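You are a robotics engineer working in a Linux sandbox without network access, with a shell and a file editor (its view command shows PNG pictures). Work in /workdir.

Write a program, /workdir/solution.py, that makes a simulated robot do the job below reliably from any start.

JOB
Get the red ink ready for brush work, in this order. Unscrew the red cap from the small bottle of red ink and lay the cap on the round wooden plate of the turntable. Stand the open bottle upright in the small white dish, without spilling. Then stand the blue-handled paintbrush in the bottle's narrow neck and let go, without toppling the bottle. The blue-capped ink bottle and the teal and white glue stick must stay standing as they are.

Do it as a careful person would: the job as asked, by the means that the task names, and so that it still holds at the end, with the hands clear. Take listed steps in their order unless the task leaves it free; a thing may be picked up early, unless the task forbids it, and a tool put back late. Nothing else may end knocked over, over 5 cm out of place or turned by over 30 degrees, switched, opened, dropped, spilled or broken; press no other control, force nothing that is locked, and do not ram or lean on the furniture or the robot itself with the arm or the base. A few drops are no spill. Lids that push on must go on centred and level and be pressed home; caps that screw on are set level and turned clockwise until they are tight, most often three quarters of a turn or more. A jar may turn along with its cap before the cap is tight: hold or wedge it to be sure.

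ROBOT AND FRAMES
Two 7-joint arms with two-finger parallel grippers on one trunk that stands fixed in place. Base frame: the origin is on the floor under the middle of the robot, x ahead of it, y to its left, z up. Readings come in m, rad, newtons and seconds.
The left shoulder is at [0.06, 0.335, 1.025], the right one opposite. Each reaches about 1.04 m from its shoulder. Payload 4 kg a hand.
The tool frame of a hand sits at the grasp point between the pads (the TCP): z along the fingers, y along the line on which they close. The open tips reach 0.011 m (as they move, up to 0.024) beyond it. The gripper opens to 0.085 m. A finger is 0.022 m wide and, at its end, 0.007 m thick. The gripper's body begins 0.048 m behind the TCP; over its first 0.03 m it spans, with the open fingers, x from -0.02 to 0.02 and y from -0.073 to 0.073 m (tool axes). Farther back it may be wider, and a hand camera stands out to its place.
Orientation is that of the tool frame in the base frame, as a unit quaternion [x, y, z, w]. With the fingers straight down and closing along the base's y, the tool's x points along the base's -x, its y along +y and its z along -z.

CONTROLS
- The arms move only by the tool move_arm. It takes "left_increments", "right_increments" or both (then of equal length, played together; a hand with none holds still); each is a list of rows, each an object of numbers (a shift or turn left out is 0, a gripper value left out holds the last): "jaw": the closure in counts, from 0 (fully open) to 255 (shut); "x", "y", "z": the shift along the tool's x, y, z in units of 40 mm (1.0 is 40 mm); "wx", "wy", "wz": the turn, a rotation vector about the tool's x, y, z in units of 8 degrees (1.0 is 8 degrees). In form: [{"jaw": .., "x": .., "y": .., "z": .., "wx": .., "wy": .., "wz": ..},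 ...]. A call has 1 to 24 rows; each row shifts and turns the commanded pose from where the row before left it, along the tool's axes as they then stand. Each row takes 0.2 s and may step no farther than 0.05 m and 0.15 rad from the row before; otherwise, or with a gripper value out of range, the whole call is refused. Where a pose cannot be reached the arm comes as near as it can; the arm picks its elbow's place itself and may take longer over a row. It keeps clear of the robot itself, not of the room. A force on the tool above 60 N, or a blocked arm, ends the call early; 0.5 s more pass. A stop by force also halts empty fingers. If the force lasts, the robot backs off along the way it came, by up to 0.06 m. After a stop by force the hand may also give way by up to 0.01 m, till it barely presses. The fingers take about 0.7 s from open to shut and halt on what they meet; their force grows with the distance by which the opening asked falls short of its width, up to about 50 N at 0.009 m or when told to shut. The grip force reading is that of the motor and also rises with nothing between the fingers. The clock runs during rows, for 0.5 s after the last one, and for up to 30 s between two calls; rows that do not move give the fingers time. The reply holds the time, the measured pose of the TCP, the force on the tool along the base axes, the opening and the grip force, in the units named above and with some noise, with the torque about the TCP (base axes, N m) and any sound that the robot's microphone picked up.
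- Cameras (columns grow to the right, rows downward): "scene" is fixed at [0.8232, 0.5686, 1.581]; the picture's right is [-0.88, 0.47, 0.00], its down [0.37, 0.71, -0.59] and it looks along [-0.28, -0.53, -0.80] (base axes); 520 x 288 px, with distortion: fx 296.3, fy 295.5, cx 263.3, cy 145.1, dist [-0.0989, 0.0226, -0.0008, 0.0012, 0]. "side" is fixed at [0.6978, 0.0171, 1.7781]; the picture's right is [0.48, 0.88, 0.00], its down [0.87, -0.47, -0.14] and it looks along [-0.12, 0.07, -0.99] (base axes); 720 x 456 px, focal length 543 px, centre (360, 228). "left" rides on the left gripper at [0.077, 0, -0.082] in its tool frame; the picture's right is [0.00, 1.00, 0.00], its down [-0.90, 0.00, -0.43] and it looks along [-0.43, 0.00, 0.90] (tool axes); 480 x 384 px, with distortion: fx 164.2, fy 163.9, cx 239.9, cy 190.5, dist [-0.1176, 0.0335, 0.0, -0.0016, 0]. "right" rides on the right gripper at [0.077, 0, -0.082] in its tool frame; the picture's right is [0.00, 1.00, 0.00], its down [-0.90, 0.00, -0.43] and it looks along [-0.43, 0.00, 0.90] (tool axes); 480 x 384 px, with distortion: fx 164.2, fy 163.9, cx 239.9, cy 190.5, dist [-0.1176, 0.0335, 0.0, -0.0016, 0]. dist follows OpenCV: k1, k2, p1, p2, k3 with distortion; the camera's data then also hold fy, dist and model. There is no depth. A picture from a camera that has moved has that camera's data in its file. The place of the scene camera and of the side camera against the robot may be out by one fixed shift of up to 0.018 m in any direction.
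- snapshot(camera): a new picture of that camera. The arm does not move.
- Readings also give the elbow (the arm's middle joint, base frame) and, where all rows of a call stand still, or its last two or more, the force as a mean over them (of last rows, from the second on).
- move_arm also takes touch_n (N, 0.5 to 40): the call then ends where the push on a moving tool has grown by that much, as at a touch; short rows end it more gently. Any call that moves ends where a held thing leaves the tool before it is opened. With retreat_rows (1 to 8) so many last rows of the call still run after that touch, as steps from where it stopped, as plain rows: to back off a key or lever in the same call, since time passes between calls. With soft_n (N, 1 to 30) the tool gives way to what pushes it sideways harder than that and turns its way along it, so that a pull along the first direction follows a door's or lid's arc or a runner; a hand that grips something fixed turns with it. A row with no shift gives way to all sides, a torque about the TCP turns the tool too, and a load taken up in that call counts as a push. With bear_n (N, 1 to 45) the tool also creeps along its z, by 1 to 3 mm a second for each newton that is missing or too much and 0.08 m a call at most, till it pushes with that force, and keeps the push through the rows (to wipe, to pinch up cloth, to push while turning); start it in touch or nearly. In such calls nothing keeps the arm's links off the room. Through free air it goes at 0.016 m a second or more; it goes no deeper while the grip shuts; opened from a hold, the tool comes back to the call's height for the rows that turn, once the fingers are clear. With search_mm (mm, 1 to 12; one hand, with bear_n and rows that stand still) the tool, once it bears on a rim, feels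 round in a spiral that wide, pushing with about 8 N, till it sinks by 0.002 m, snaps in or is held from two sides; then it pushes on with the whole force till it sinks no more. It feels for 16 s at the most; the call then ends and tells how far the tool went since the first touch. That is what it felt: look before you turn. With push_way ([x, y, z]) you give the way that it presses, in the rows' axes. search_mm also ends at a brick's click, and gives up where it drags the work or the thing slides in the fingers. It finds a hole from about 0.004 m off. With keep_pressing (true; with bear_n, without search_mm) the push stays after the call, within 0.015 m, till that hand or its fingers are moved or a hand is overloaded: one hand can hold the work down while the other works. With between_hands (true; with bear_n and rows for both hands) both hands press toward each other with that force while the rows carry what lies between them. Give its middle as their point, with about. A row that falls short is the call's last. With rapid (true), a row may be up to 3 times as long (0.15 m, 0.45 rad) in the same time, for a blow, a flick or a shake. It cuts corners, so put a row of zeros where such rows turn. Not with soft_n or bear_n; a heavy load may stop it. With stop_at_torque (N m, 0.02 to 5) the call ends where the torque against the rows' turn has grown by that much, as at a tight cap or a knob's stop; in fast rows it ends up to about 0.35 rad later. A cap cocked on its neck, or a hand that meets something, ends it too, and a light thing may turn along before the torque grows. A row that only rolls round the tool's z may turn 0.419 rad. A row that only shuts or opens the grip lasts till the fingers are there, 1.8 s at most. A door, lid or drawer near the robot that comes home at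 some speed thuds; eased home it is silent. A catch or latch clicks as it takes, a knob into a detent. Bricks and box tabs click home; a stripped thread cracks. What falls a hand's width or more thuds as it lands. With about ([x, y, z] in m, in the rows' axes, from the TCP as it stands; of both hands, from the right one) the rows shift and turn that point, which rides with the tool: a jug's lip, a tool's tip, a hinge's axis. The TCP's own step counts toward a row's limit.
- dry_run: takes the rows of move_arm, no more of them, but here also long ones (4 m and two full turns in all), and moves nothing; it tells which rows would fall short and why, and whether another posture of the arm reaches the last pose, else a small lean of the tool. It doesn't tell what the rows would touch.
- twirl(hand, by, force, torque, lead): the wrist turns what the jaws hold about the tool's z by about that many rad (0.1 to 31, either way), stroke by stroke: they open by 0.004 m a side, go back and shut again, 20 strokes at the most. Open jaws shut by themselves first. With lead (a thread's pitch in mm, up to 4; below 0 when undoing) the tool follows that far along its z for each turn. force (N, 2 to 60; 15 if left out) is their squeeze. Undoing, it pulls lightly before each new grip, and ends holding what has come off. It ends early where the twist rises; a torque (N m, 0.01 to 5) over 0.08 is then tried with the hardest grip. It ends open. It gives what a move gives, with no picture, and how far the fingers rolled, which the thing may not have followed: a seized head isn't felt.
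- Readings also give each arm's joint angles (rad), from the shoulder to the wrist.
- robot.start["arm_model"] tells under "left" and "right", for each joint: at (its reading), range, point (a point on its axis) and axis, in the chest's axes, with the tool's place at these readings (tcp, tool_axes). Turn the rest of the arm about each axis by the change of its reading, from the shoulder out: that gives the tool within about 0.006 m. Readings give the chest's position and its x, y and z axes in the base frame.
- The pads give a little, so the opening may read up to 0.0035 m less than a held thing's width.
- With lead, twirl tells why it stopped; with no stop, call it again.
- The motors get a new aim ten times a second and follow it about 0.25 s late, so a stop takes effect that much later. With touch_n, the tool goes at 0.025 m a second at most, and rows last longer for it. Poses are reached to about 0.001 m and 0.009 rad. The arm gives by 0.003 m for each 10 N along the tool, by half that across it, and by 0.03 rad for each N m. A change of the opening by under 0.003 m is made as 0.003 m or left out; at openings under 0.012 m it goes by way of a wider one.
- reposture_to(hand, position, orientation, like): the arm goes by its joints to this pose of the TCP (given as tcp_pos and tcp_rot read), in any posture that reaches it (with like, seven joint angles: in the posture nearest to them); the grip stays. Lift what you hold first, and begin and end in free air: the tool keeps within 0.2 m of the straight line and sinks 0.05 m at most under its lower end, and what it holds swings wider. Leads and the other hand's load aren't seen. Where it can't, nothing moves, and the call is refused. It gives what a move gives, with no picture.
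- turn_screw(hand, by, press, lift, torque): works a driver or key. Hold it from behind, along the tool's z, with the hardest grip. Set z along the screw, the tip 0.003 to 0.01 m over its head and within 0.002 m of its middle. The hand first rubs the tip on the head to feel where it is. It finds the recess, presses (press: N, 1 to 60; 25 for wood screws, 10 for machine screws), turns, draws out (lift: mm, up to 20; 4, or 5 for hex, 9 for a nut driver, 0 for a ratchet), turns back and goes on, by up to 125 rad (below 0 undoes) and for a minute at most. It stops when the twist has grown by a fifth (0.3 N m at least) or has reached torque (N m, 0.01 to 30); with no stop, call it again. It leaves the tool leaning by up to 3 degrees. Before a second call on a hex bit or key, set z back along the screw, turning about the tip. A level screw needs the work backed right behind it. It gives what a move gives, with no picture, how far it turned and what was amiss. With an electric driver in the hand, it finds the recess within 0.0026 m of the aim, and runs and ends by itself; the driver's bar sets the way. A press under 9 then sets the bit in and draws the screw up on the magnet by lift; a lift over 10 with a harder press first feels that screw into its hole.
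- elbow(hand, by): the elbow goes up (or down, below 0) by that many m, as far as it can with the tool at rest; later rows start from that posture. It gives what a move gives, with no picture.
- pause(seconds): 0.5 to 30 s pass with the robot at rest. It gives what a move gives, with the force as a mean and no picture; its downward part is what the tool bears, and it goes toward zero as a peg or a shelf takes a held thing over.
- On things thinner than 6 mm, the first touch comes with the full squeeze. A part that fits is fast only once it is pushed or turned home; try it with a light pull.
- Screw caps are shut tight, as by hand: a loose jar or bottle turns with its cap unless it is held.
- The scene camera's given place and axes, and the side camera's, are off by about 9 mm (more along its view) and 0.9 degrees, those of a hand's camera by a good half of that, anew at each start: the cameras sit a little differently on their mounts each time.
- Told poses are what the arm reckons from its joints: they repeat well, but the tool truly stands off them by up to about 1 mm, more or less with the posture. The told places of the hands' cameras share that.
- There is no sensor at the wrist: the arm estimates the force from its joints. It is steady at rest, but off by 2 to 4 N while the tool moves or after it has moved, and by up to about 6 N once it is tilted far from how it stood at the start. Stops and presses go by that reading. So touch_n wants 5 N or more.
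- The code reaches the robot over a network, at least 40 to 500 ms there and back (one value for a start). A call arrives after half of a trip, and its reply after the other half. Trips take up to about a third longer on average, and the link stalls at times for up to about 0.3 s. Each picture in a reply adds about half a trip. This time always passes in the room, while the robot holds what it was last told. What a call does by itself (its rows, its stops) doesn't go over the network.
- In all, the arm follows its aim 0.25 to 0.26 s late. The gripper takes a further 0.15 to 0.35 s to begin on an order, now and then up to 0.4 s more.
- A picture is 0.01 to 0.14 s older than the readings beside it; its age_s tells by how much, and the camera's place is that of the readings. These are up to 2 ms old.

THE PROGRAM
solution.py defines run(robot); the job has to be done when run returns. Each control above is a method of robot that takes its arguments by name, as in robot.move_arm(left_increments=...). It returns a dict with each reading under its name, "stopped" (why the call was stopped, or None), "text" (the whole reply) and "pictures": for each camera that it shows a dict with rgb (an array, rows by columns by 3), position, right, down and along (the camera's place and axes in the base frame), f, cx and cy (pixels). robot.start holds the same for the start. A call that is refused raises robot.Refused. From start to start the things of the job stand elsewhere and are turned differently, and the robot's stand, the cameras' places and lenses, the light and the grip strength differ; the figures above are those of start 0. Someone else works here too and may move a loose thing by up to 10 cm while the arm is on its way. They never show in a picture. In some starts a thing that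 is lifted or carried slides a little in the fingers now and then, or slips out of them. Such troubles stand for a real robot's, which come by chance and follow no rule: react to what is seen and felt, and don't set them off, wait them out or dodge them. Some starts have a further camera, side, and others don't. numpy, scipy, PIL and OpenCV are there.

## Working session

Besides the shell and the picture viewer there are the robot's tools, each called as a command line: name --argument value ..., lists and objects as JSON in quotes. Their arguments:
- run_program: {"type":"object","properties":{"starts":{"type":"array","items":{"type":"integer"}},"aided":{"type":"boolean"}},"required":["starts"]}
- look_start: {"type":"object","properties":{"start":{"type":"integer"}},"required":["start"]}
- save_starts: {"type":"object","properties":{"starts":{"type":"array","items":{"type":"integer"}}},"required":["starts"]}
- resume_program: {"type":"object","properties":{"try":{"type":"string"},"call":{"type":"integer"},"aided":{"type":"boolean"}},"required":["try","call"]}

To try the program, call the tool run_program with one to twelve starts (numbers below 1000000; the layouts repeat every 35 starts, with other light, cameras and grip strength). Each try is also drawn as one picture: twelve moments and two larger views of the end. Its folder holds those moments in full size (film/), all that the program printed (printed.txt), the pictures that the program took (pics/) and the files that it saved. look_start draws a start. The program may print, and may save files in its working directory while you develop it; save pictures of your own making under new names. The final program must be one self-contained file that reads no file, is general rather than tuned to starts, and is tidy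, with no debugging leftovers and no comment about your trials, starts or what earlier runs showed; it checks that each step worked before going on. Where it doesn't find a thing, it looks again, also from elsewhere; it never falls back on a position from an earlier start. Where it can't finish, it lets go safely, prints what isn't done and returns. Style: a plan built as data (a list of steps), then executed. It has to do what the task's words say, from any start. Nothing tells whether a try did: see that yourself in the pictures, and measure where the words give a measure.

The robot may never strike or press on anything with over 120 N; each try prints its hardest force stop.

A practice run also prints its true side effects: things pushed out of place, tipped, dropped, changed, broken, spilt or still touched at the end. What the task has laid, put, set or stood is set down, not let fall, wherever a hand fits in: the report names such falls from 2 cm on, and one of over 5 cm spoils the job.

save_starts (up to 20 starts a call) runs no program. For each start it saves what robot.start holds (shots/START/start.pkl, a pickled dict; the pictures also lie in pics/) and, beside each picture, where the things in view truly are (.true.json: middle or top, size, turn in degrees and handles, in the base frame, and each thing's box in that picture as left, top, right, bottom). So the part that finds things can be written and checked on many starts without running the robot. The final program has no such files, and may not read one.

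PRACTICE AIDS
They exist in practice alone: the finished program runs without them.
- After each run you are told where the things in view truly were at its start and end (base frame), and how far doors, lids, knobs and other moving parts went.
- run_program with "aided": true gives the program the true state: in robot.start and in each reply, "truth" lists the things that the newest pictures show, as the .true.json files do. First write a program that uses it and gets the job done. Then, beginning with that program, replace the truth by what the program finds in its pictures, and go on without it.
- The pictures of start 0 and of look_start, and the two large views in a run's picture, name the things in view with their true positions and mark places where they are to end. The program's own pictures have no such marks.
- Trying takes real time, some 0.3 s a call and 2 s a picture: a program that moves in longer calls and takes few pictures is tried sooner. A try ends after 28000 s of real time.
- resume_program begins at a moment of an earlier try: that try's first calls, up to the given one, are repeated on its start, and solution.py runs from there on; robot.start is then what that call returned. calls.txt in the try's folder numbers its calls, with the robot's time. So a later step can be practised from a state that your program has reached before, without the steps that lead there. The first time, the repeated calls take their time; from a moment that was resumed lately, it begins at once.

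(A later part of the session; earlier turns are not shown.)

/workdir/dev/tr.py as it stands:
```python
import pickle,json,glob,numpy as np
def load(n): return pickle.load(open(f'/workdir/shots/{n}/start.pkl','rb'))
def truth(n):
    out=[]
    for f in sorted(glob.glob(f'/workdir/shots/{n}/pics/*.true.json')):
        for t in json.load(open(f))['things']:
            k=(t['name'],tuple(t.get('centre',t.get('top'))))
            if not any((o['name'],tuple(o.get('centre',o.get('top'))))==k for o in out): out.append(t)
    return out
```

```bash
cd /workdir; python3 - <<'E'
import sys; sys.path.insert(0,'dev')
from tr import *
import cv2
for n in range(35):
    s=load(n)
    T=truth(n)
    g=lambda nm:[t.get('centre',t.get('top'))[:2] for t in T if t['name']==nm]
    print(n,len(s['pictures']),'bot',sorted(g('ink bottle')),'dish',g('mixing dish'),'glue',g('glue stick'),'brush',g('ink brush'),[(t['yaw'],t['tilt']) for t in T if t['name']=='ink brush'],'tt',g('turntable'), set(t['name'] for t in T)-{'ink bottle','mixing dish','glue stick','ink brush','turntable','ink bottle cap','turntable plate','model turntable'}, s['pictures']['scene']['rgb'].shape,s['pictures']['side']['rgb'].shape if 'side' in s['pictures'] else None)
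def sheet(cam,ns,cols,name,sc=1):
    ims=[load(n)['pictures'][cam]['rgb'] for n in ns]
    h=max(i.shape[0] for i in ims);w=max(i.shape[1] for i in ims)
    rows=(len(ims)+cols-1)//cols
    S=np.zeros((rows*h,cols*w,3),np.uint8)
    for k,i in enumerate(ims):
        i=i.copy(); cv2.putText(i,str(ns[k]),(5,20),0,0.7,(255,0,0),2)
        S[k//cols*h:k//cols*h+i.shape[0],k%cols*w:k%cols*w+i.shape[1]]=i
    cv2.imwrite(name,cv2.resize(S[...,::-1],None,fx=sc,fy=sc,interpolation=cv2.INTER_AREA))
sheet('scene',list(range(12)),3,'dev/s1.png')
sheet('side',list(range(6)),2,'dev/s2.png')
sheet('right',list(range(12)),4,'dev/s3.png')
E
```

```text
0 4 bot [[0.72, -0.05], [0.76, -0.16]] dish [[0.69, 0.041]] glue [[0.775, 0.354]] brush [[0.67, -0.26]] [(-90.0, 91)] tt [[0.65, 0.33]] set() (288, 520, 3) (456, 720, 3)
1 4 bot [[0.67, 0.0], [0.71, -0.11]] dish [[0.589, 0.183]] glue [[0.731, 0.101]] brush [[0.62, -0.21]] [(-90.0, 91)] tt [[0.6, 0.38]] set() (288, 520, 3) (456, 720, 3)
2 4 bot [[0.72, -0.05], [0.76, -0.16]] dish [[0.609, 0.096]] glue [[0.741, 0.182]] brush [[0.67, -0.26]] [(-90.0, 91)] tt [[0.65, 0.33]] set() (288, 520, 3) (456, 720, 3)
3 4 bot [[0.72, -0.05], [0.76, -0.16]] dish [[0.708, 0.051]] glue [[0.637, 0.158]] brush [[0.67, -0.26]] [(-90.0, 91)] tt [[0.65, 0.33]] set() (288, 520, 3) (456, 720, 3)
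4 4 bot [[0.77, -0.05], [0.81, -0.16]] dish [[0.822, 0.066]] glue [[0.759, 0.159]] brush [[0.72, -0.26]] [(-90.0, 91)] tt [[0.7, 0.33]] set() (288, 520, 3) (456, 720, 3)
5 4 bot [[0.77, -0.05], [0.81, -0.16]] dish [[0.784, 0.047]] glue [[0.67, 0.059]] brush [[0.72, -0.26]] [(-90.0, 91)] tt [[0.7, 0.33]] set() (288, 520, 3) (456, 720, 3)
6 4 bot [[0.72, -0.05], [0.76, -0.16]] dish [[0.707, 0.051]] glue [[0.587, 0.193]] brush [[0.67, -0.26]] [(-90.0, 91)] tt [[0.65, 0.33]] set() (288, 520, 3) (456, 720, 3)
7 4 bot [[0.72, 0.0], [0.76, -0.11]] dish [[0.768, 0.209]] glue [[0.65, 0.1]] brush [[0.67, -0.21]] [(-90.0, 91)] tt [[0.65, 0.38]] set() (288, 520, 3) (456, 720, 3)
8 4 bot [[0.72, -0.1], [0.76, -0.21]] dish [[0.656, 0.061]] glue [[0.758, 0.078]] brush [[0.67, -0.31]] [(-90.0, 91)] tt [[0.65, 0.28]] set() (288, 520, 3) (456, 720, 3)
9 4 bot [[0.72, -0.05], [0.76, -0.16]] dish [[0.754, 0.132]] glue [[0.772, 0.259]] brush [[0.67, -0.26]] [(-90.0, 91)] tt [[0.65, 0.33]] set() (288, 520, 3) (456, 720, 3)
10 4 bot [[0.72, 0.0], [0.76, -0.11]] dish [[0.634, -0.003]] glue [[0.656, 0.152]] brush [[0.67, -0.21]] [(-90.0, 91)] tt [[0.65, 0.38]] set() (288, 520, 3) (456, 720, 3)
11 4 bot [[0.67, -0.05], [0.71, -0.16]] dish [[0.601, 0.036]] glue [[0.502, 0.14]] brush [[0.62, -0.26]] [(-90.0, 91)] tt [[0.6, 0.33]] set() (288, 520, 3) (456, 720, 3)
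12 4 bot [[0.72, -0.05], [0.76, -0.16]] dish [[0.609, 0.052]] glue [[0.687, 0.18]] brush [[0.67, -0.26]] [(-90.0, 91)] tt [[0.65, 0.33]] set() (288, 520, 3) (456, 720, 3)
13 4 bot [[0.67, 0.0], [0.71, -0.11]] dish [[0.533, 0.056]] glue [[0.734, 0.396]] brush [[0.62, -0.21]] [(-90.0, 91)] tt [[0.6, 0.38]] set() (288, 520, 3) (456, 720, 3)
14 4 bot [[0.72, -0.1], [0.76, -0.21]] dish [[0.595, 0.018]] glue [[0.775, 0.191]] brush [[0.67, -0.31]] [(-90.0, 91)] tt [[0.65, 0.28]] set() (288, 520, 3) (456, 720, 3)
15 4 bot [[0.72, -0.05], [0.76, -0.16]] dish [[0.578, 0.16]] glue [[0.726, 0.168]] brush [[0.67, -0.26]] [(-90.0, 91)] tt [[0.65, 0.33]] set() (288, 520, 3) (456, 720, 3)
16 4 bot [[0.72, 0.0], [0.76, -0.11]] dish [[0.58, 0.231]] glue [[0.774, 0.411]] brush [[0.67, -0.21]] [(-90.0, 91)] tt [[0.65, 0.38]] set() (288, 520, 3) (456, 720, 3)
17 4 bot [[0.72, -0.1], [0.76, -0.21]] dish [[0.593, 0.095]] glue [[0.761, 0.349]] brush [[0.67, -0.31]] [(-90.0, 91)] tt [[0.65, 0.28]] set() (288, 520, 3) (456, 720, 3)
18 4 bot [[0.72, -0.05], [0.76, -0.16]] dish [[0.663, 0.081]] glue [[0.74, 0.198]] brush [[0.67, -0.26]] [(-90.0, 91)] tt [[0.65, 0.33]] set() (288, 520, 3) (456, 720, 3)
19 4 bot [[0.72, -0.1], [0.76, -0.21]] dish [[0.68, 0.021]] glue [[0.61, 0.108]] brush [[0.67, -0.31]] [(-90.0, 91)] tt [[0.65, 0.28]] set() (288, 520, 3) (456, 720, 3)
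20 4 bot [[0.72, -0.1], [0.76, -0.21]] dish [[0.773, -0.005]] glue [[0.614, 0.044]] brush [[0.67, -0.31]] [(-90.0, 91)] tt [[0.65, 0.28]] set() (288, 520, 3) (456, 720, 3)
21 4 bot [[0.72, -0.05], [0.76, -0.16]] dish [[0.595, 0.071]] glue [[0.764, 0.41]] brush [[0.67, -0.26]] [(-90.0, 91)] tt [[0.65, 0.33]] set() (288, 520, 3) (456, 720, 3)
22 4 bot [[0.72, -0.05], [0.76, -0.16]] dish [[0.757, 0.174]] glue [[0.636, 0.132]] brush [[0.67, -0.26]] [(-90.0, 91)] tt [[0.65, 0.33]] set() (288, 520, 3) (456, 720, 3)
23 4 bot [[0.72, 0.0], [0.76, -0.11]] dish [[0.757, 0.207]] glue [[0.57, 0.206]] brush [[0.67, -0.21]] [(-90.0, 91)] tt [[0.65, 0.38]] set() (288, 520, 3) (456, 720, 3)
24 4 bot [[0.67, -0.05], [0.71, -0.16]] dish [[0.541, 0.126]] glue [[0.522, 0.219]] brush [[0.62, -0.26]] [(-90.0, 91)] tt [[0.6, 0.33]] set() (288, 520, 3) (456, 720, 3)
25 4 bot [[0.72, -0.1], [0.76, -0.21]] dish [[0.748, 0.024]] glue [[0.593, 0.094]] brush [[0.67, -0.31]] [(-90.0, 91)] tt [[0.65, 0.28]] set() (288, 520, 3) (456, 720, 3)
26 4 bot [[0.72, -0.1], [0.76, -0.21]] dish [[0.609, -0.036]] glue [[0.68, 0.128]] brush [[0.67, -0.31]] [(-90.0, 91)] tt [[0.65, 0.28]] set() (288, 520, 3) (456, 720, 3)
27 4 bot [[0.77, 0.0], [0.81, -0.11]] dish [[0.641, 0.134]] glue [[0.765, 0.152]] brush [[0.72, -0.21]] [(-90.0, 91)] tt [[0.7, 0.38]] set() (288, 520, 3) (456, 720, 3)
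28 4 bot [[0.72, -0.05], [0.76, -0.16]] dish [[0.667, 0.165]] glue [[0.763, 0.436]] brush [[0.67, -0.26]] [(-90.0, 91)] tt [[0.65, 0.33]] set() (288, 520, 3) (456, 720, 3)
29 4 bot [[0.67, 0.0], [0.71, -0.11]] dish [[0.65, 0.158]] glue [[0.495, 0.158]] brush [[0.62, -0.21]] [(-90.0, 91)] tt [[0.6, 0.38]] set() (288, 520, 3) (456, 720, 3)
30 4 bot [[0.72, 0.0], [0.76, -0.11]] dish [[0.699, 0.156]] glue [[0.562, 0.223]] brush [[0.67, -0.21]] [(-90.0, 91)] tt [[0.65, 0.38]] set() (288, 520, 3) (456, 720, 3)
31 4 bot [[0.72, -0.1], [0.76, -0.21]] dish [[0.605, 0.054]] glue [[0.738, 0.395]] brush [[0.67, -0.31]] [(-90.0, 91)] tt [[0.65, 0.28]] set() (288, 520, 3) (456, 720, 3)
32 4 bot [[0.67, -0.1], [0.71, -0.21]] dish [[0.589, 0.006]] glue [[0.597, 0.151]] brush [[0.62, -0.31]] [(-90.0, 91)] tt [[0.6, 0.28]] set() (288, 520, 3) (456, 720, 3)
33 4 bot [[0.67, -0.1], [0.71, -0.21]] dish [[0.58, 0.022]] glue [[0.599, 0.135]] brush [[0.62, -0.31]] [(-90.0, 91)] tt [[0.6, 0.28]] set() (288, 520, 3) (456, 720, 3)
34 4 bot [[0.72, -0.05], [0.76, -0.16]] dish [[0.747, 0.161]] glue [[0.627, 0.172]] brush [[0.67, -0.26]] [(-90.0, 91)] tt [[0.65, 0.33]] set() (288, 520, 3) (456, 720, 3)
```

View /workdir/dev/s1.png

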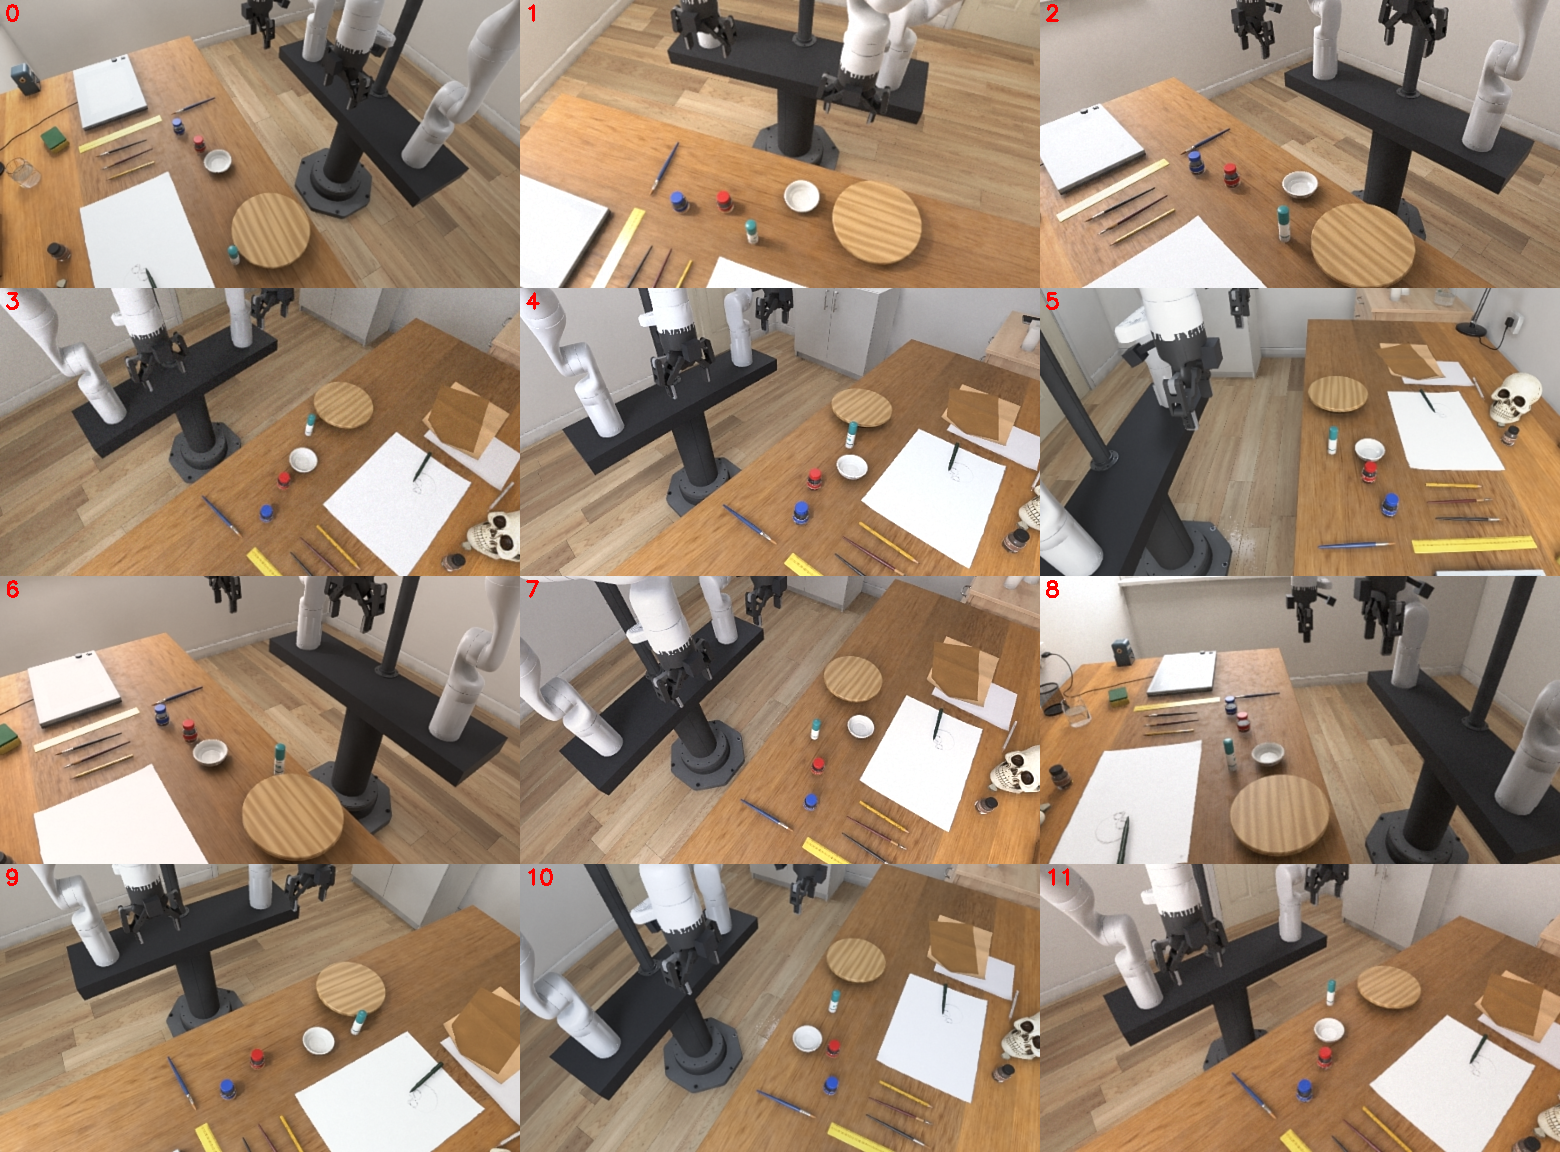

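View /workdir/dev/s2.png

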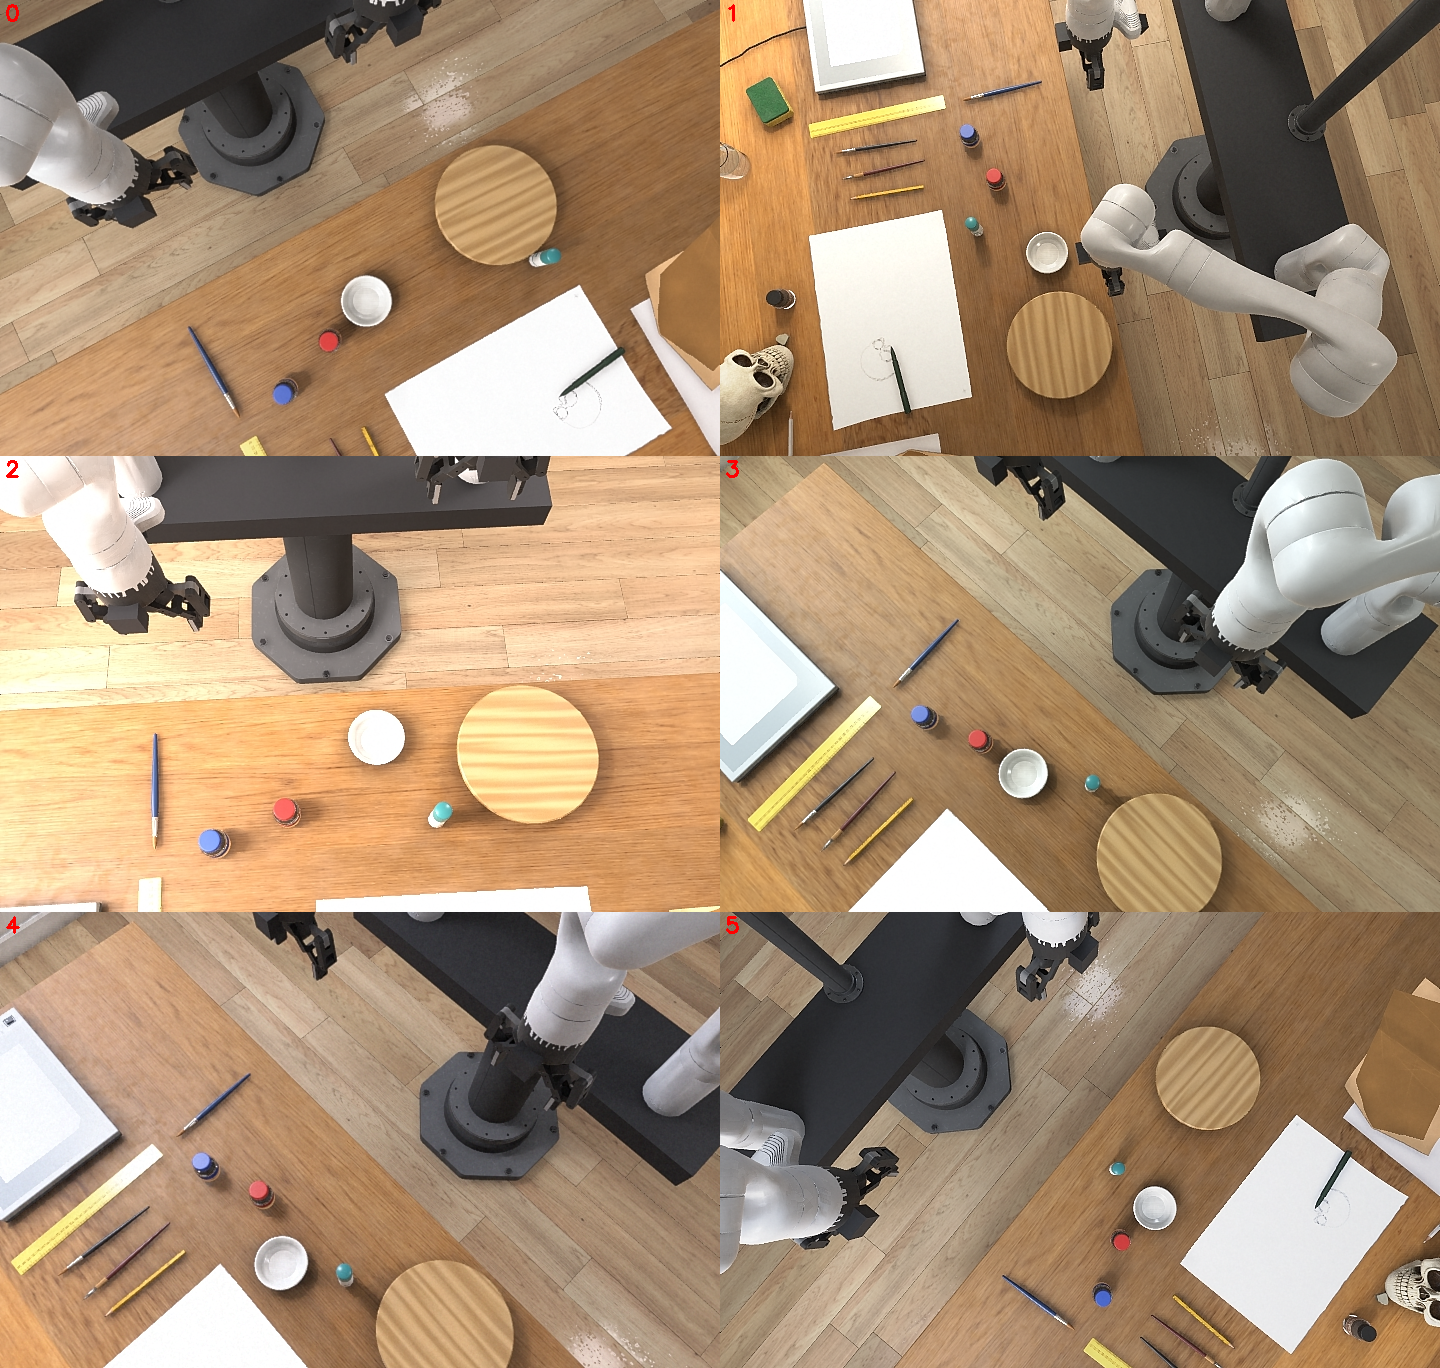

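View /workdir/dev/s3.png

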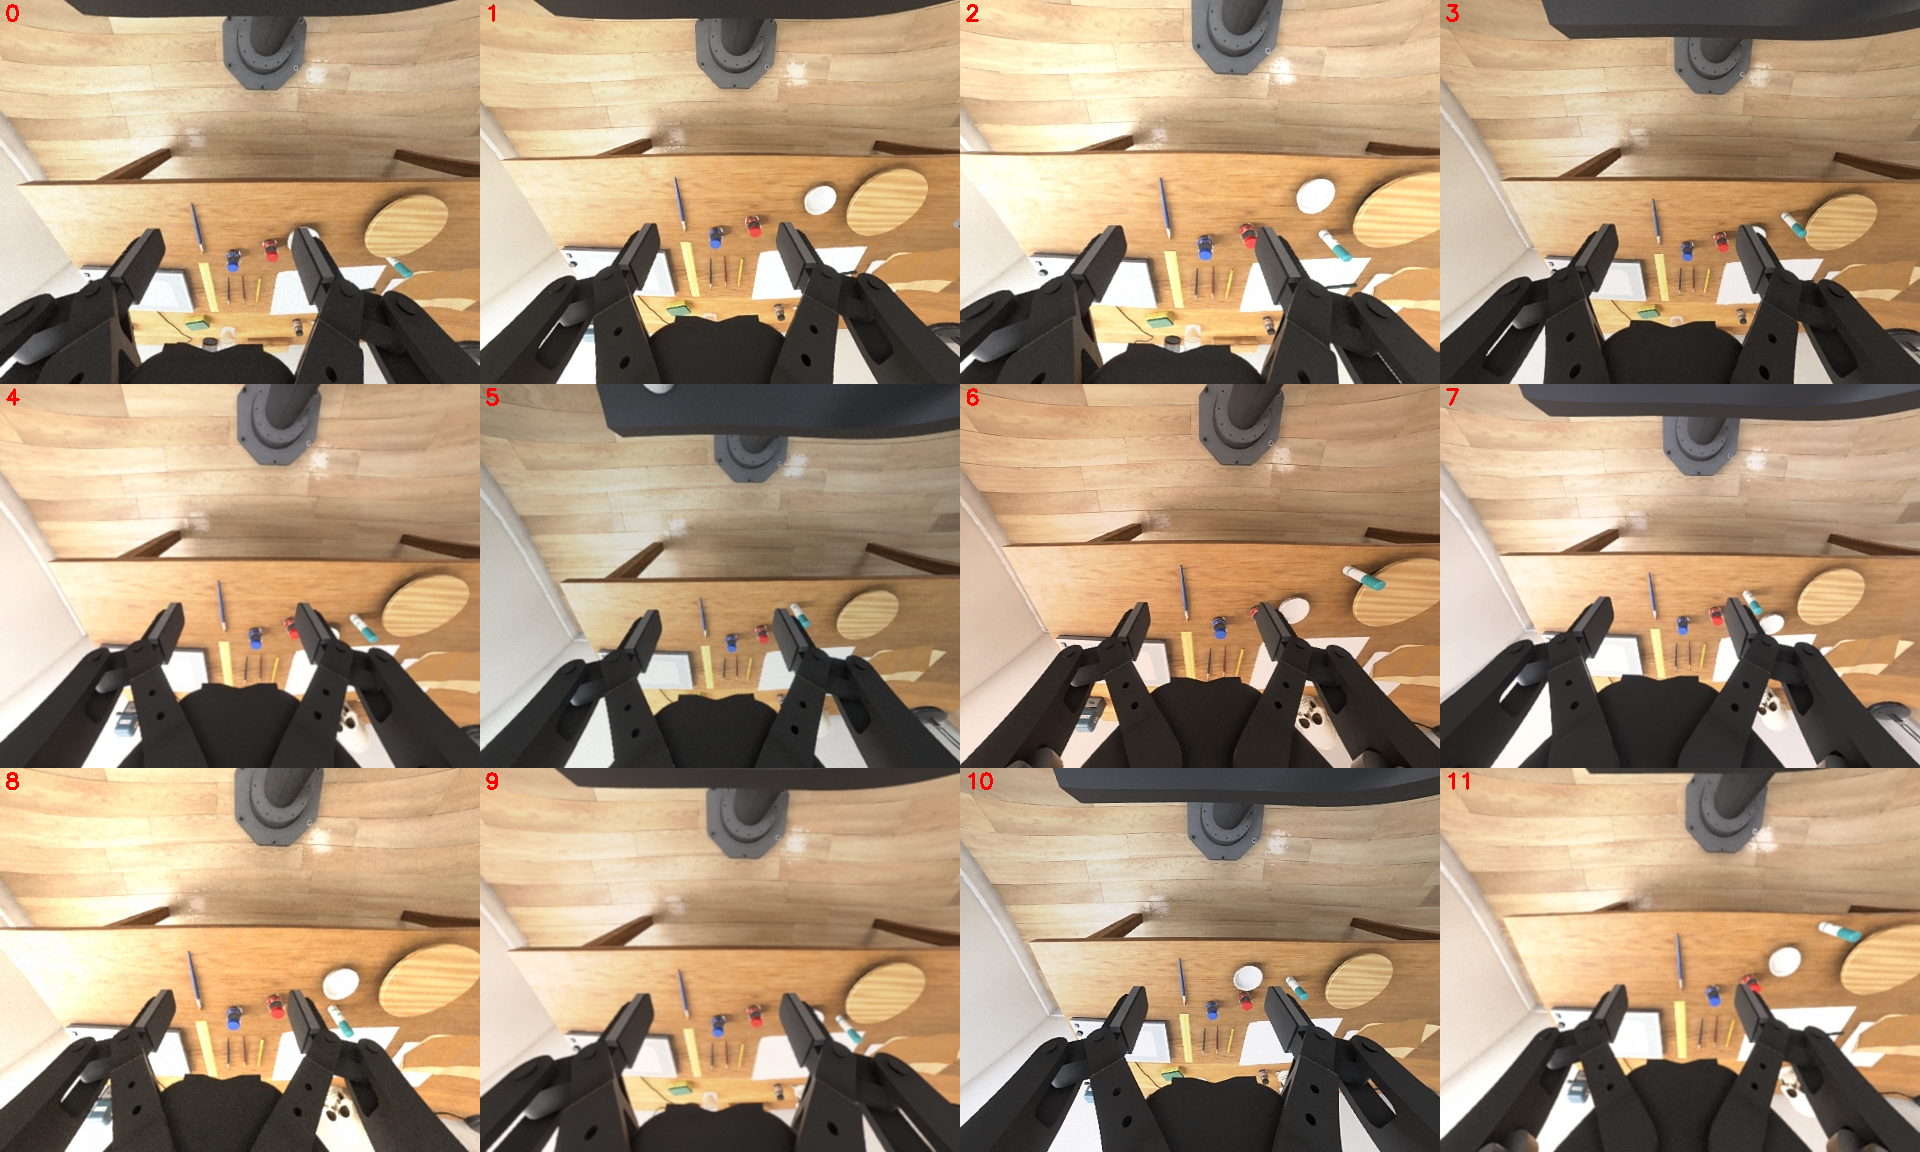

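```bash
cd /workdir; cat > dev/lib0.py <<'E'
import numpy as np, pickle, cv2
from scipy.spatial.transform import Rotation as Rot
def frame(z,y):
    z=np.array(z,float);z/=np.linalg.norm(z);y=np.array(y,float);y-=z*(y@z);y/=np.linalg.norm(y)
    return np.column_stack([np.cross(y,z),y,z])
def tilt(heading,lean):
    h=np.radians(heading);l=np.radians(lean)
    return frame([np.cos(h)*np.sin(l),np.sin(h)*np.sin(l),-np.cos(l)],[-np.sin(h),np.cos(h),0])
class B:
    def __init__(s,robot):
        s.r=robot;s.last=robot.start;s.log=[]
    def pose(s,h): return np.array(s.last[h+'_tcp_pos']),Rot.from_quat(s.last[h+'_tcp_rot']).as_matrix()
    def rows(s,h,p1,R1,step=.03,turn=.12,jaw=None):
        p0,R0=s.pose(h);w=Rot.from_matrix(R0.T@R1).as_rotvec();d=np.array(p1)-p0
        n=int(max(1,np.ceil(np.linalg.norm(d)/step),np.ceil(np.linalg.norm(w)/turn)))
        out=[];R=R0
        for i in range(n):
            v=R.T@d/n/.04;u=np.degrees(w/n)/8
            r=dict(x=v[0],y=v[1],z=v[2],wx=u[0],wy=u[1],wz=u[2])
            if jaw is not None:r['jaw']=jaw
            out.append({k:float(x) for k,x in r.items()});R=R@Rot.from_rotvec(w/n).as_matrix()
        return out
    def go(s,h,p,R,step=.03,turn=.12,jaw=None,**kw):
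        rows=s.rows(h,p,R,step,turn,jaw)
        for i in range(0,len(rows),24):
            s.last=s.r.move_arm(**{h+'_increments':rows[i:i+24]},**kw)
            if s.last['stopped']: break
        q,Q=s.pose(h)
        print(h,'go',np.round(p,4),'err',np.round((q-p)*1000,1),np.round(np.degrees(Rot.from_matrix(R.T@Q).as_rotvec()),2),s.last['stopped'],list(s.last.get('pictures',{})),s.last[h+'_joint angles'],s.last[h+'_wrist_force'],s.last['time_s'])
    def jaw(s,h,j):
        s.last=s.r.move_arm(**{h+'_increments':[{'jaw':j}]})
        print(h,'jaw',j,s.last[h+'_grip_width'],s.last[h+'_gripper_force'],s.last[h+'_wrist_force'],s.last['time_s'])
    def snap(s,c):
        r=s.r.snapshot(camera=c);s.log.append(r);return r
E
cat dev/lib0.py > solution.py; cat >> solution.py <<'E'
def run(robot):
    b=B(robot)
    print([k for k in dir(robot) if not k.startswith('_')])
    b.go('right',[.72,-.05,.95],tilt(0,0)); print(b.last['text'])
    r=b.snap('right'); print(r.keys(), r['text'])
    b.go('right',[.72,-.05,.85],tilt(0,0)); b.snap('right')
    b.go('right',[.66,-.05,.82],tilt(0,40)); b.snap('right')
    b.go('right',[.68,-.05,.785],tilt(0,60)); b.snap('right');b.snap('scene');b.snap('side')
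    b.go('right',[.62,-.05,.88],tilt(0,40))
    b.go('right',[.69,.041,.85],tilt(0,0)); b.snap('right')
    b.go('right',[.69,-.26,.88],tilt(0,0)); b.snap('right')
    b.go('right',[.69,-.26,.80],tilt(0,0)); b.snap('right')
    b.go('right',[.72,-.26,.79],tilt(90,40)); b.snap('right')
    print(robot.dry_run(right_increments=[{'z':-5},{'wy':-6},{'wy':-6},{'z':20}]))
    pickle.dump(b.log,open('explore1.pkl','wb'))
E
```

```text
(no output)
```

run_program --starts '[0]' --aided true

```text
start 0: the program ran to its end; ended at 21 s after 20 calls; force stops 0; side effects: none; picture: runs/003_start0/film.png
truly, at the start (base frame, m): ink bottle middle [0.72, -0.05, 0.778], turned -90.0 degrees; turntable top [0.65, 0.33, 0.795], turned -90.0 degrees; mixing dish middle [0.69, 0.041, 0.765], turned 109.0 degrees; ink brush middle [0.67, -0.26, 0.755], turned -90.0 degrees; ink bottle middle [0.76, -0.16, 0.778], turned -90.0 degrees; glue stick middle [0.775, 0.354, 0.798], turned -82.0 degrees; ink bottle cap middle [0.72, -0.05, 0.803], turned -90.0 degrees; ink bottle cap middle [0.76, -0.16, 0.803], turned -90.0 degrees; turntable plate middle [0.65, 0.33, 0.788], turned to -0.0 degrees (shut 0.0, open 360.0); model turntable middle [0.65, 0.33, 0.765], turned -90.0 degrees
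truly, at the end (base frame, m): ink bottle middle [0.72, -0.05, 0.778], turned -90.0 degrees; turntable top [0.65, 0.33, 0.795], turned -90.0 degrees; mixing dish middle [0.693, 0.045, 0.765], turned 109.0 degrees; ink brush middle [0.67, -0.26, 0.755], turned -90.0 degrees; ink bottle middle [0.76, -0.16, 0.778], turned -90.0 degrees; glue stick middle [0.775, 0.354, 0.798], turned -82.0 degrees; ink bottle cap middle [0.76, -0.16, 0.803], turned -90.0 degrees; ink bottle cap middle [0.72, -0.05, 0.803], turned -90.0 degrees; ruler middle [0.96, -0.255, 0.751], turned 2.0 degrees; ink brush middle [0.975, -0.184, 0.754], turned -95.0 degrees; dip pen middle [0.965, -0.127, 0.754], turned 95.0 degrees; graphite pencil middle [0.966, -0.073, 0.754], turned -2.0 degrees; leaf drawing middle [0.96, -0.5, 0.774], its own corners [[0.886, -0.395, 0.774], [0.886, -0.605, 0.774], [1.034, -0.605, 0.774], [1.034, -0.395, 0.774]], 100% lying open; copy sheet middle [0.957, -0.504, 0.775], its own corners [[0.872, -0.385, 0.78], [0.872, -0.624, 0.774], [1.042, -0.624, 0.774], [1.042, -0.384, 0.774]], 100% lying open; light box middle [0.96, -0.52, 0.763], turned -90.0 degrees; turntable plate middle [0.65, 0.33, 0.788], turned to -0.0 degrees (shut 0.0, open 360.0)
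truly, parts that move: turntable plate turns from 0 (shut) to 360 (open) degrees: -0 at the start, -0 to -0 on the way, -0 at the end
 {'name': 'turntable', 'top': [0.65, 0.33, 0.795], 'size': [0.156, 0.156], 'yaw': -90.0}, {'name': 'mixing dish', 'centre': [0.693, 0.045, 0.765], 'size': [0.09, 0.088, 0.029], 'yaw': 109.0, 'tilt': 0, 'foot_top_z': [0.75, 0.779]}, {'name': 'ink brush', 'centre': [0.67, -0.26, 0.755], 'size': [0.012, 0.012, 0.19], 'yaw': -90.0, 'tilt': 91, 'foot_top_z': [0.745, 0.765]}, {'name': 'ink bottle', 'centre': [0.76, -0.16, 0.778], 'size': [0.041, 0.041, 0.056], 'yaw': -90.0, 'tilt': 0, 'foot_top_z': [0.75, 0.806]}, {'name': 'glue stick', 'centre': [0.775, 0.354, 0.798], 'size': [0.025, 0.024, 0.097], 'yaw': -82.0, 'tilt': 0, 'foot_top_z': [0.75, 0.847]}, {'name': 'ink bottle cap', 'centre': [0.76, -0.16, 0.803], 'size': [0.032, 0.032, 0.013], 'yaw': -90.0, 'tilt': 0, 'foot_top_z': [0.796, 0.809]}, {'name': 'ink bottle cap', 'centre': [0.72, -0.05, 0.803], 'size': [0.032, 0.032, 0.013], 'yaw': -90.0, 'tilt': 0, 'foot_top_z': [0.796, 0.809]}, {'name': 'ruler', 'centre': [0.96, -0.255, 0.751], 'size': [0.312, 0.034, 0.003], 'yaw': 2.0, 'tilt': 0, 'foot_top_z': [0.75, 0.753]}, {'name': 'ink brush', 'centre': [0.975, -0.184, 0.754], 'size': [0.009, 0.009, 0.19], 'yaw': -95.0, 'tilt': 91, 'foot_top_z': [0.746, 0.762]}, {'name': 'dip pen', 'centre': [0.965, -0.127, 0.754], 'size': [0.009, 0.009, 0.19], 'yaw': 95.0, 'tilt': 91, 'foot_top_z': [0.746, 0.762]}, {'name': 'graphite pencil', 'centre': [0.966, -0.073, 0.754], 'size': [0.007, 0.008, 0.168], 'yaw': -2.0, 'tilt': 90, 'foot_top_z': [0.75, 0.757]}, {'name': 'leaf drawing', 'centre': [0.96, -0.5, 0.774], 'corners': [[1.034, -0.605, 0.774], [1.034, -0.395, 0.774], [0.886, -0.395, 0.774], [0.886, -0.605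, 0.774]], 'top_z': 0.774, 'own_corners': [[0.886, -0.395, 0.774], [0.886, -0.605, 0.774], [1.034, -0.605, 0.774], [1.034, -0.395, 0.774]], 'lies_open': 1.0}, {'name': 'copy sheet', 'centre': [0.957, -0.504, 0.775], 'corners': [[1.042, -0.624, 0.774], [1.042, -0.384, 0.774], [0.872, -0.385, 0.78], [0.872, -0.624, 0.774]], 'top_z': 0.78, 'own_corners': [[0.872, -0.385, 0.78], [0.872, -0.624, 0.774], [1.042, -0.624, 0.774], [1.042, -0.384, 0.774]], 'lies_open': 1.0}, {'name': 'light box', 'centre': [0.96, -0.52, 0.763], 'size': [0.38, 0.25, 0.025], 'yaw': -90.0, 'tilt': 0, 'foot_top_z': [0.75, 0.775]}, {'name': 'turntable plate', 'centre': [0.65, 0.33, 0.788], 'handles': [[0.544, 0.33, 0.788]], 'moves': 'turns', 'axis': [0.0, 0.0, 1.0], 'pivot': [0.65, 0.33, 0.75], 'now': -0.0, 'shut_open': [0.0, 360.0]}], 'pictures': {}}
```

```bash
cd /workdir; ls -R runs/003_start0 | head -80; cut -c1-420 runs/003_start0/printed.txt; cat runs/003_start0/calls.txt | cut -c1-200
```

```text
runs/003_start0:
calls.txt
explore1.pkl
film
film.png
pics
printed.txt
solution.py

runs/003_start0/film:
00_0s.png
01_0s.png
02_7s.png
03_7s.png
04_7s.png
05_9s.png
06_9s.png
07_17s.png
08_17s.png
09_17s.png
10_21s.png
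11_21s.png

runs/003_start0/pics:
000_left.json
000_left.png
000_right.json
000_right.png
000_scene.json
000_scene.png
000_side.json
000_side.png
002_right.json
002_right.png
004_right.json
004_right.png
007_right.json
007_right.png
009_right.json
009_right.png
010_scene.json
010_scene.png
011_side.json
011_side.png
014_right.json
014_right.png
017_right.json
017_right.png
019_right.json
019_right.png
021_right.json
021_right.png
['Refused', 'start']
right go [ 0.72 -0.05  0.95] err [-20.5  -6.6   5.8] [-0.11 -0.11  0.  ] None [] [0.393, 1.229, -0.492, 0.047, 0.483, 1.869, 2.724] [1.0, -1.1, -0.3] 3.2
time_s: 3.2
left_tcp_pos: [0.4073, 0.2131, 1.1031]
left_tcp_rot: [0.0, 1.0, 0.0, 0.0]
left_wrist_force: [0.4, -0.5, -0.1]
left_ft_torque: [0.05, 0.05, 0.04]
left_grip_width: 0.0851
left_gripper_force: 0.0
left_joint angles: [0.082, 0.141, -0.283, 1.529, 0.038, 1.478, 2.777]
left_elbow: [0.1169, 0.3309, 1.442]
right_tcp_pos: [0.6995, -0.0566, 0.9558]
right_tcp_rot: [0.0, 1.0, 0.001, 0.001]
right_wrist_force: [1.0, -1.1, -0.3]
right_ft_torque: [0.16, 0.01, 0.16]
right_grip_width: 0.0851
right_gripper_force: 0.0
right_joint angles: [0.393, 1.229, -0.492, 0.047, 0.483, 1.869, 2.724]
right_elbow: [0.427, -0.1839, 1.169]
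right hand out of reach, approached as far as the arm can: row 11 (row 11: joint 4 at its end (1 is at the shoulder); short by 0.023 m and 0.0 rad)
right joints allow a turn about the tool's z of: [5.76, -0.349]
chest position: [0.0001, -0.0, 1.0248]
chest axes: [[1.0, 0.0, 0.0], [0.0, 1.0, 0.0], [0.0, 0.0, 1.0]]
dict_keys(['stopped', 'text', 'taken', 'truth', 'pictures']) taken
right go [ 0.72 -0.05  0.85] err [ 0.3 -0.5  1. ] [-0.11 -0.11  0.  ] None [] [0.358, 1.295, -0.401, 0.243, 0.384, 1.62, 2.69] [1.3, -1.1, 0.7] 4.6
right go [ 0.66 -0.05  0.82] err [-0.3  0.5 -0.3] [ 0.14  0.12 -0.29] None [] [0.867, 0.845, 0.412, 1.712, 1.052, 0.126, 1.454] [0.8, -1.6, 1.7] 7.3
right go [ 0.68  -0.05   0.785] err [0.7 1.4 1.7] [-0.14 -0.1   0.21] None [] [1.386, 1.503, 1.253, 1.85, 0.51, -0.463, 1.227] [0.8, -3.3, -0.1] 8.9
right go [ 0.62 -0.05  0.88] err [-1.  -1.1 -0.6] [0.19 0.01 0.18] None [] [0.892, 0.668, 0.349, 1.808, 1.005, 0.239, 1.529] [0.8, -1.1, 0.2] 11.2
right go [0.69  0.041 0.85 ] err [-3.8 -3.9 -0.4] [ 0.   -1.49 -0.11] None [] [0.501, 1.311, -0.382, 0.206, 0.384, 1.616, 2.566] [1.2, -2.7, 2.6] 13.6
right go [ 0.69 -0.26  0.88] err [1.4 0.9 0.5] [ 0.34 -0.23 -0.23] None [] [-0.058, 0.96, -0.442, 0.937, 0.377, 1.309, 2.836] [-0.4, -2.0, 2.1] 17.0
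right go [ 0.69 -0.26  0.8 ] err [-0.3  0.8 -0.5] [-0.11 -0.23  0.34] None [] [-0.066, 1.042, -0.426, 1.04, 0.403, 1.131, 2.8] [0.8, -0.6, 1.0] 18.4
right go [ 0.72 -0.26  0.79] err [-17.7  -0.1   5.4] [18.11 18.1  50.75] None [] [-0.49, 1.623, -1.847, 1.208, 1.593, 1.518, 3.06] [1.6, -1.0, 0.5] 21.1
{'stopped': None, 'text': 'right hand would fall short: row 1, 3, 4 (row 1: joint 7 at its end (1 is at the shoulder); short by 0.111 m and 0.017 rad; no clear posture reaches the last pose from here)', 'right hand would fall short': 'row 1, 3, 4 (row 1: joint 7 at its end (1 is at the shoulder); short by 0.111 m and 0.017 rad; no clear posture reaches the last pose from here)', 'truth': [{'name': 'ink bottle', 'cent
1 3.2 s move_arm
2 3.2 s snapshot
3 4.6 s move_arm
4 4.7 s snapshot
5 7.3 s move_arm
6 7.4 s snapshot
7 8.9 s move_arm
8 9.0 s snapshot
9 9.3 s snapshot
10 9.4 s snapshot
11 11.2 s move_arm
12 13.6 s move_arm
13 13.6 s snapshot
14 17.0 s move_arm
15 17.1 s snapshot
16 18.4 s move_arm
17 18.5 s snapshot
18 21.1 s move_arm
19 21.1 s snapshot
20 21.2 s dry_run
```

View /workdir/runs/003_start0/film.png

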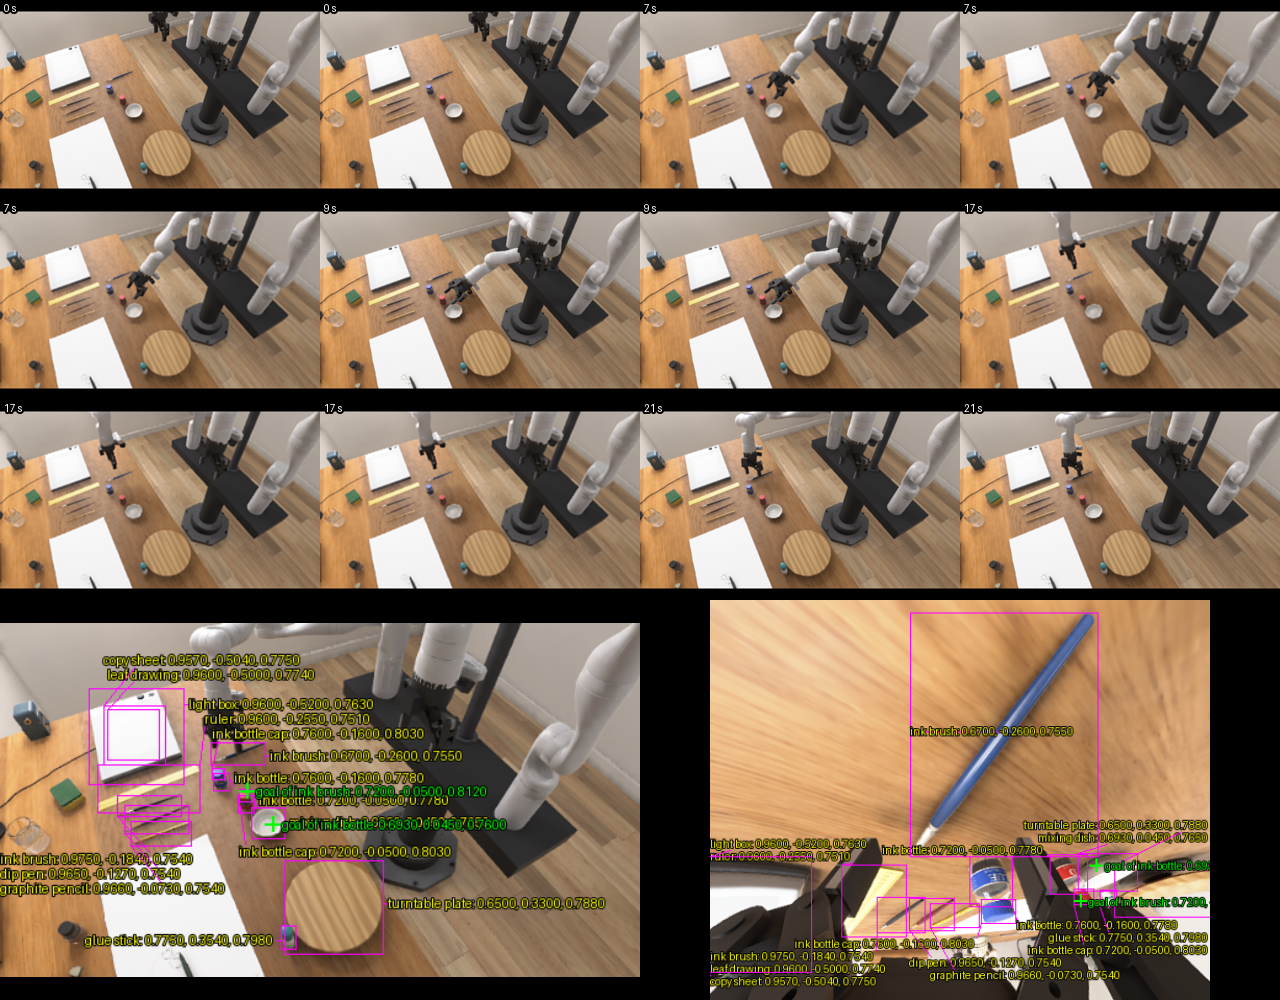

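```bash
cd /workdir; cat > dev/sheet.py <<'E'
import sys,cv2,numpy as np,os
def sheet(files,cols,out,sc=1,crop=None):
    ims=[]
    for f in files:
        i=cv2.imread(f) if isinstance(f,str) else f
        if crop: i=i[crop[1]:crop[3],crop[0]:crop[2]]
        i=cv2.resize(i,None,fx=sc,fy=sc,interpolation=cv2.INTER_CUBIC if sc>1 else cv2.INTER_AREA)
        if isinstance(f,str): cv2.putText(i,os.path.basename(f)[:-4],(4,16),0,.55,(0,0,255),2)
        ims.append(i)
    h=max(i.shape[0] for i in ims);w=max(i.shape[1] for i in ims)
    S=np.zeros(((len(ims)+cols-1)//cols*h,cols*w,3),np.uint8)
    for k,i in enumerate(ims): S[k//cols*h:k//cols*h+i.shape[0],k%cols*w:k%cols*w+i.shape[1]]=i
    cv2.imwrite(out,S)
if __name__=='__main__':
    sheet(sys.argv[4:],int(sys.argv[2]),sys.argv[1],float(sys.argv[3]))
E
cd runs/003_start0/pics; python3 /workdir/dev/sheet.py /workdir/dev/a.png 3 1.2 00[2479]_right.png 01[479]_right.png 010_scene.png
```

```text
(no output)
```

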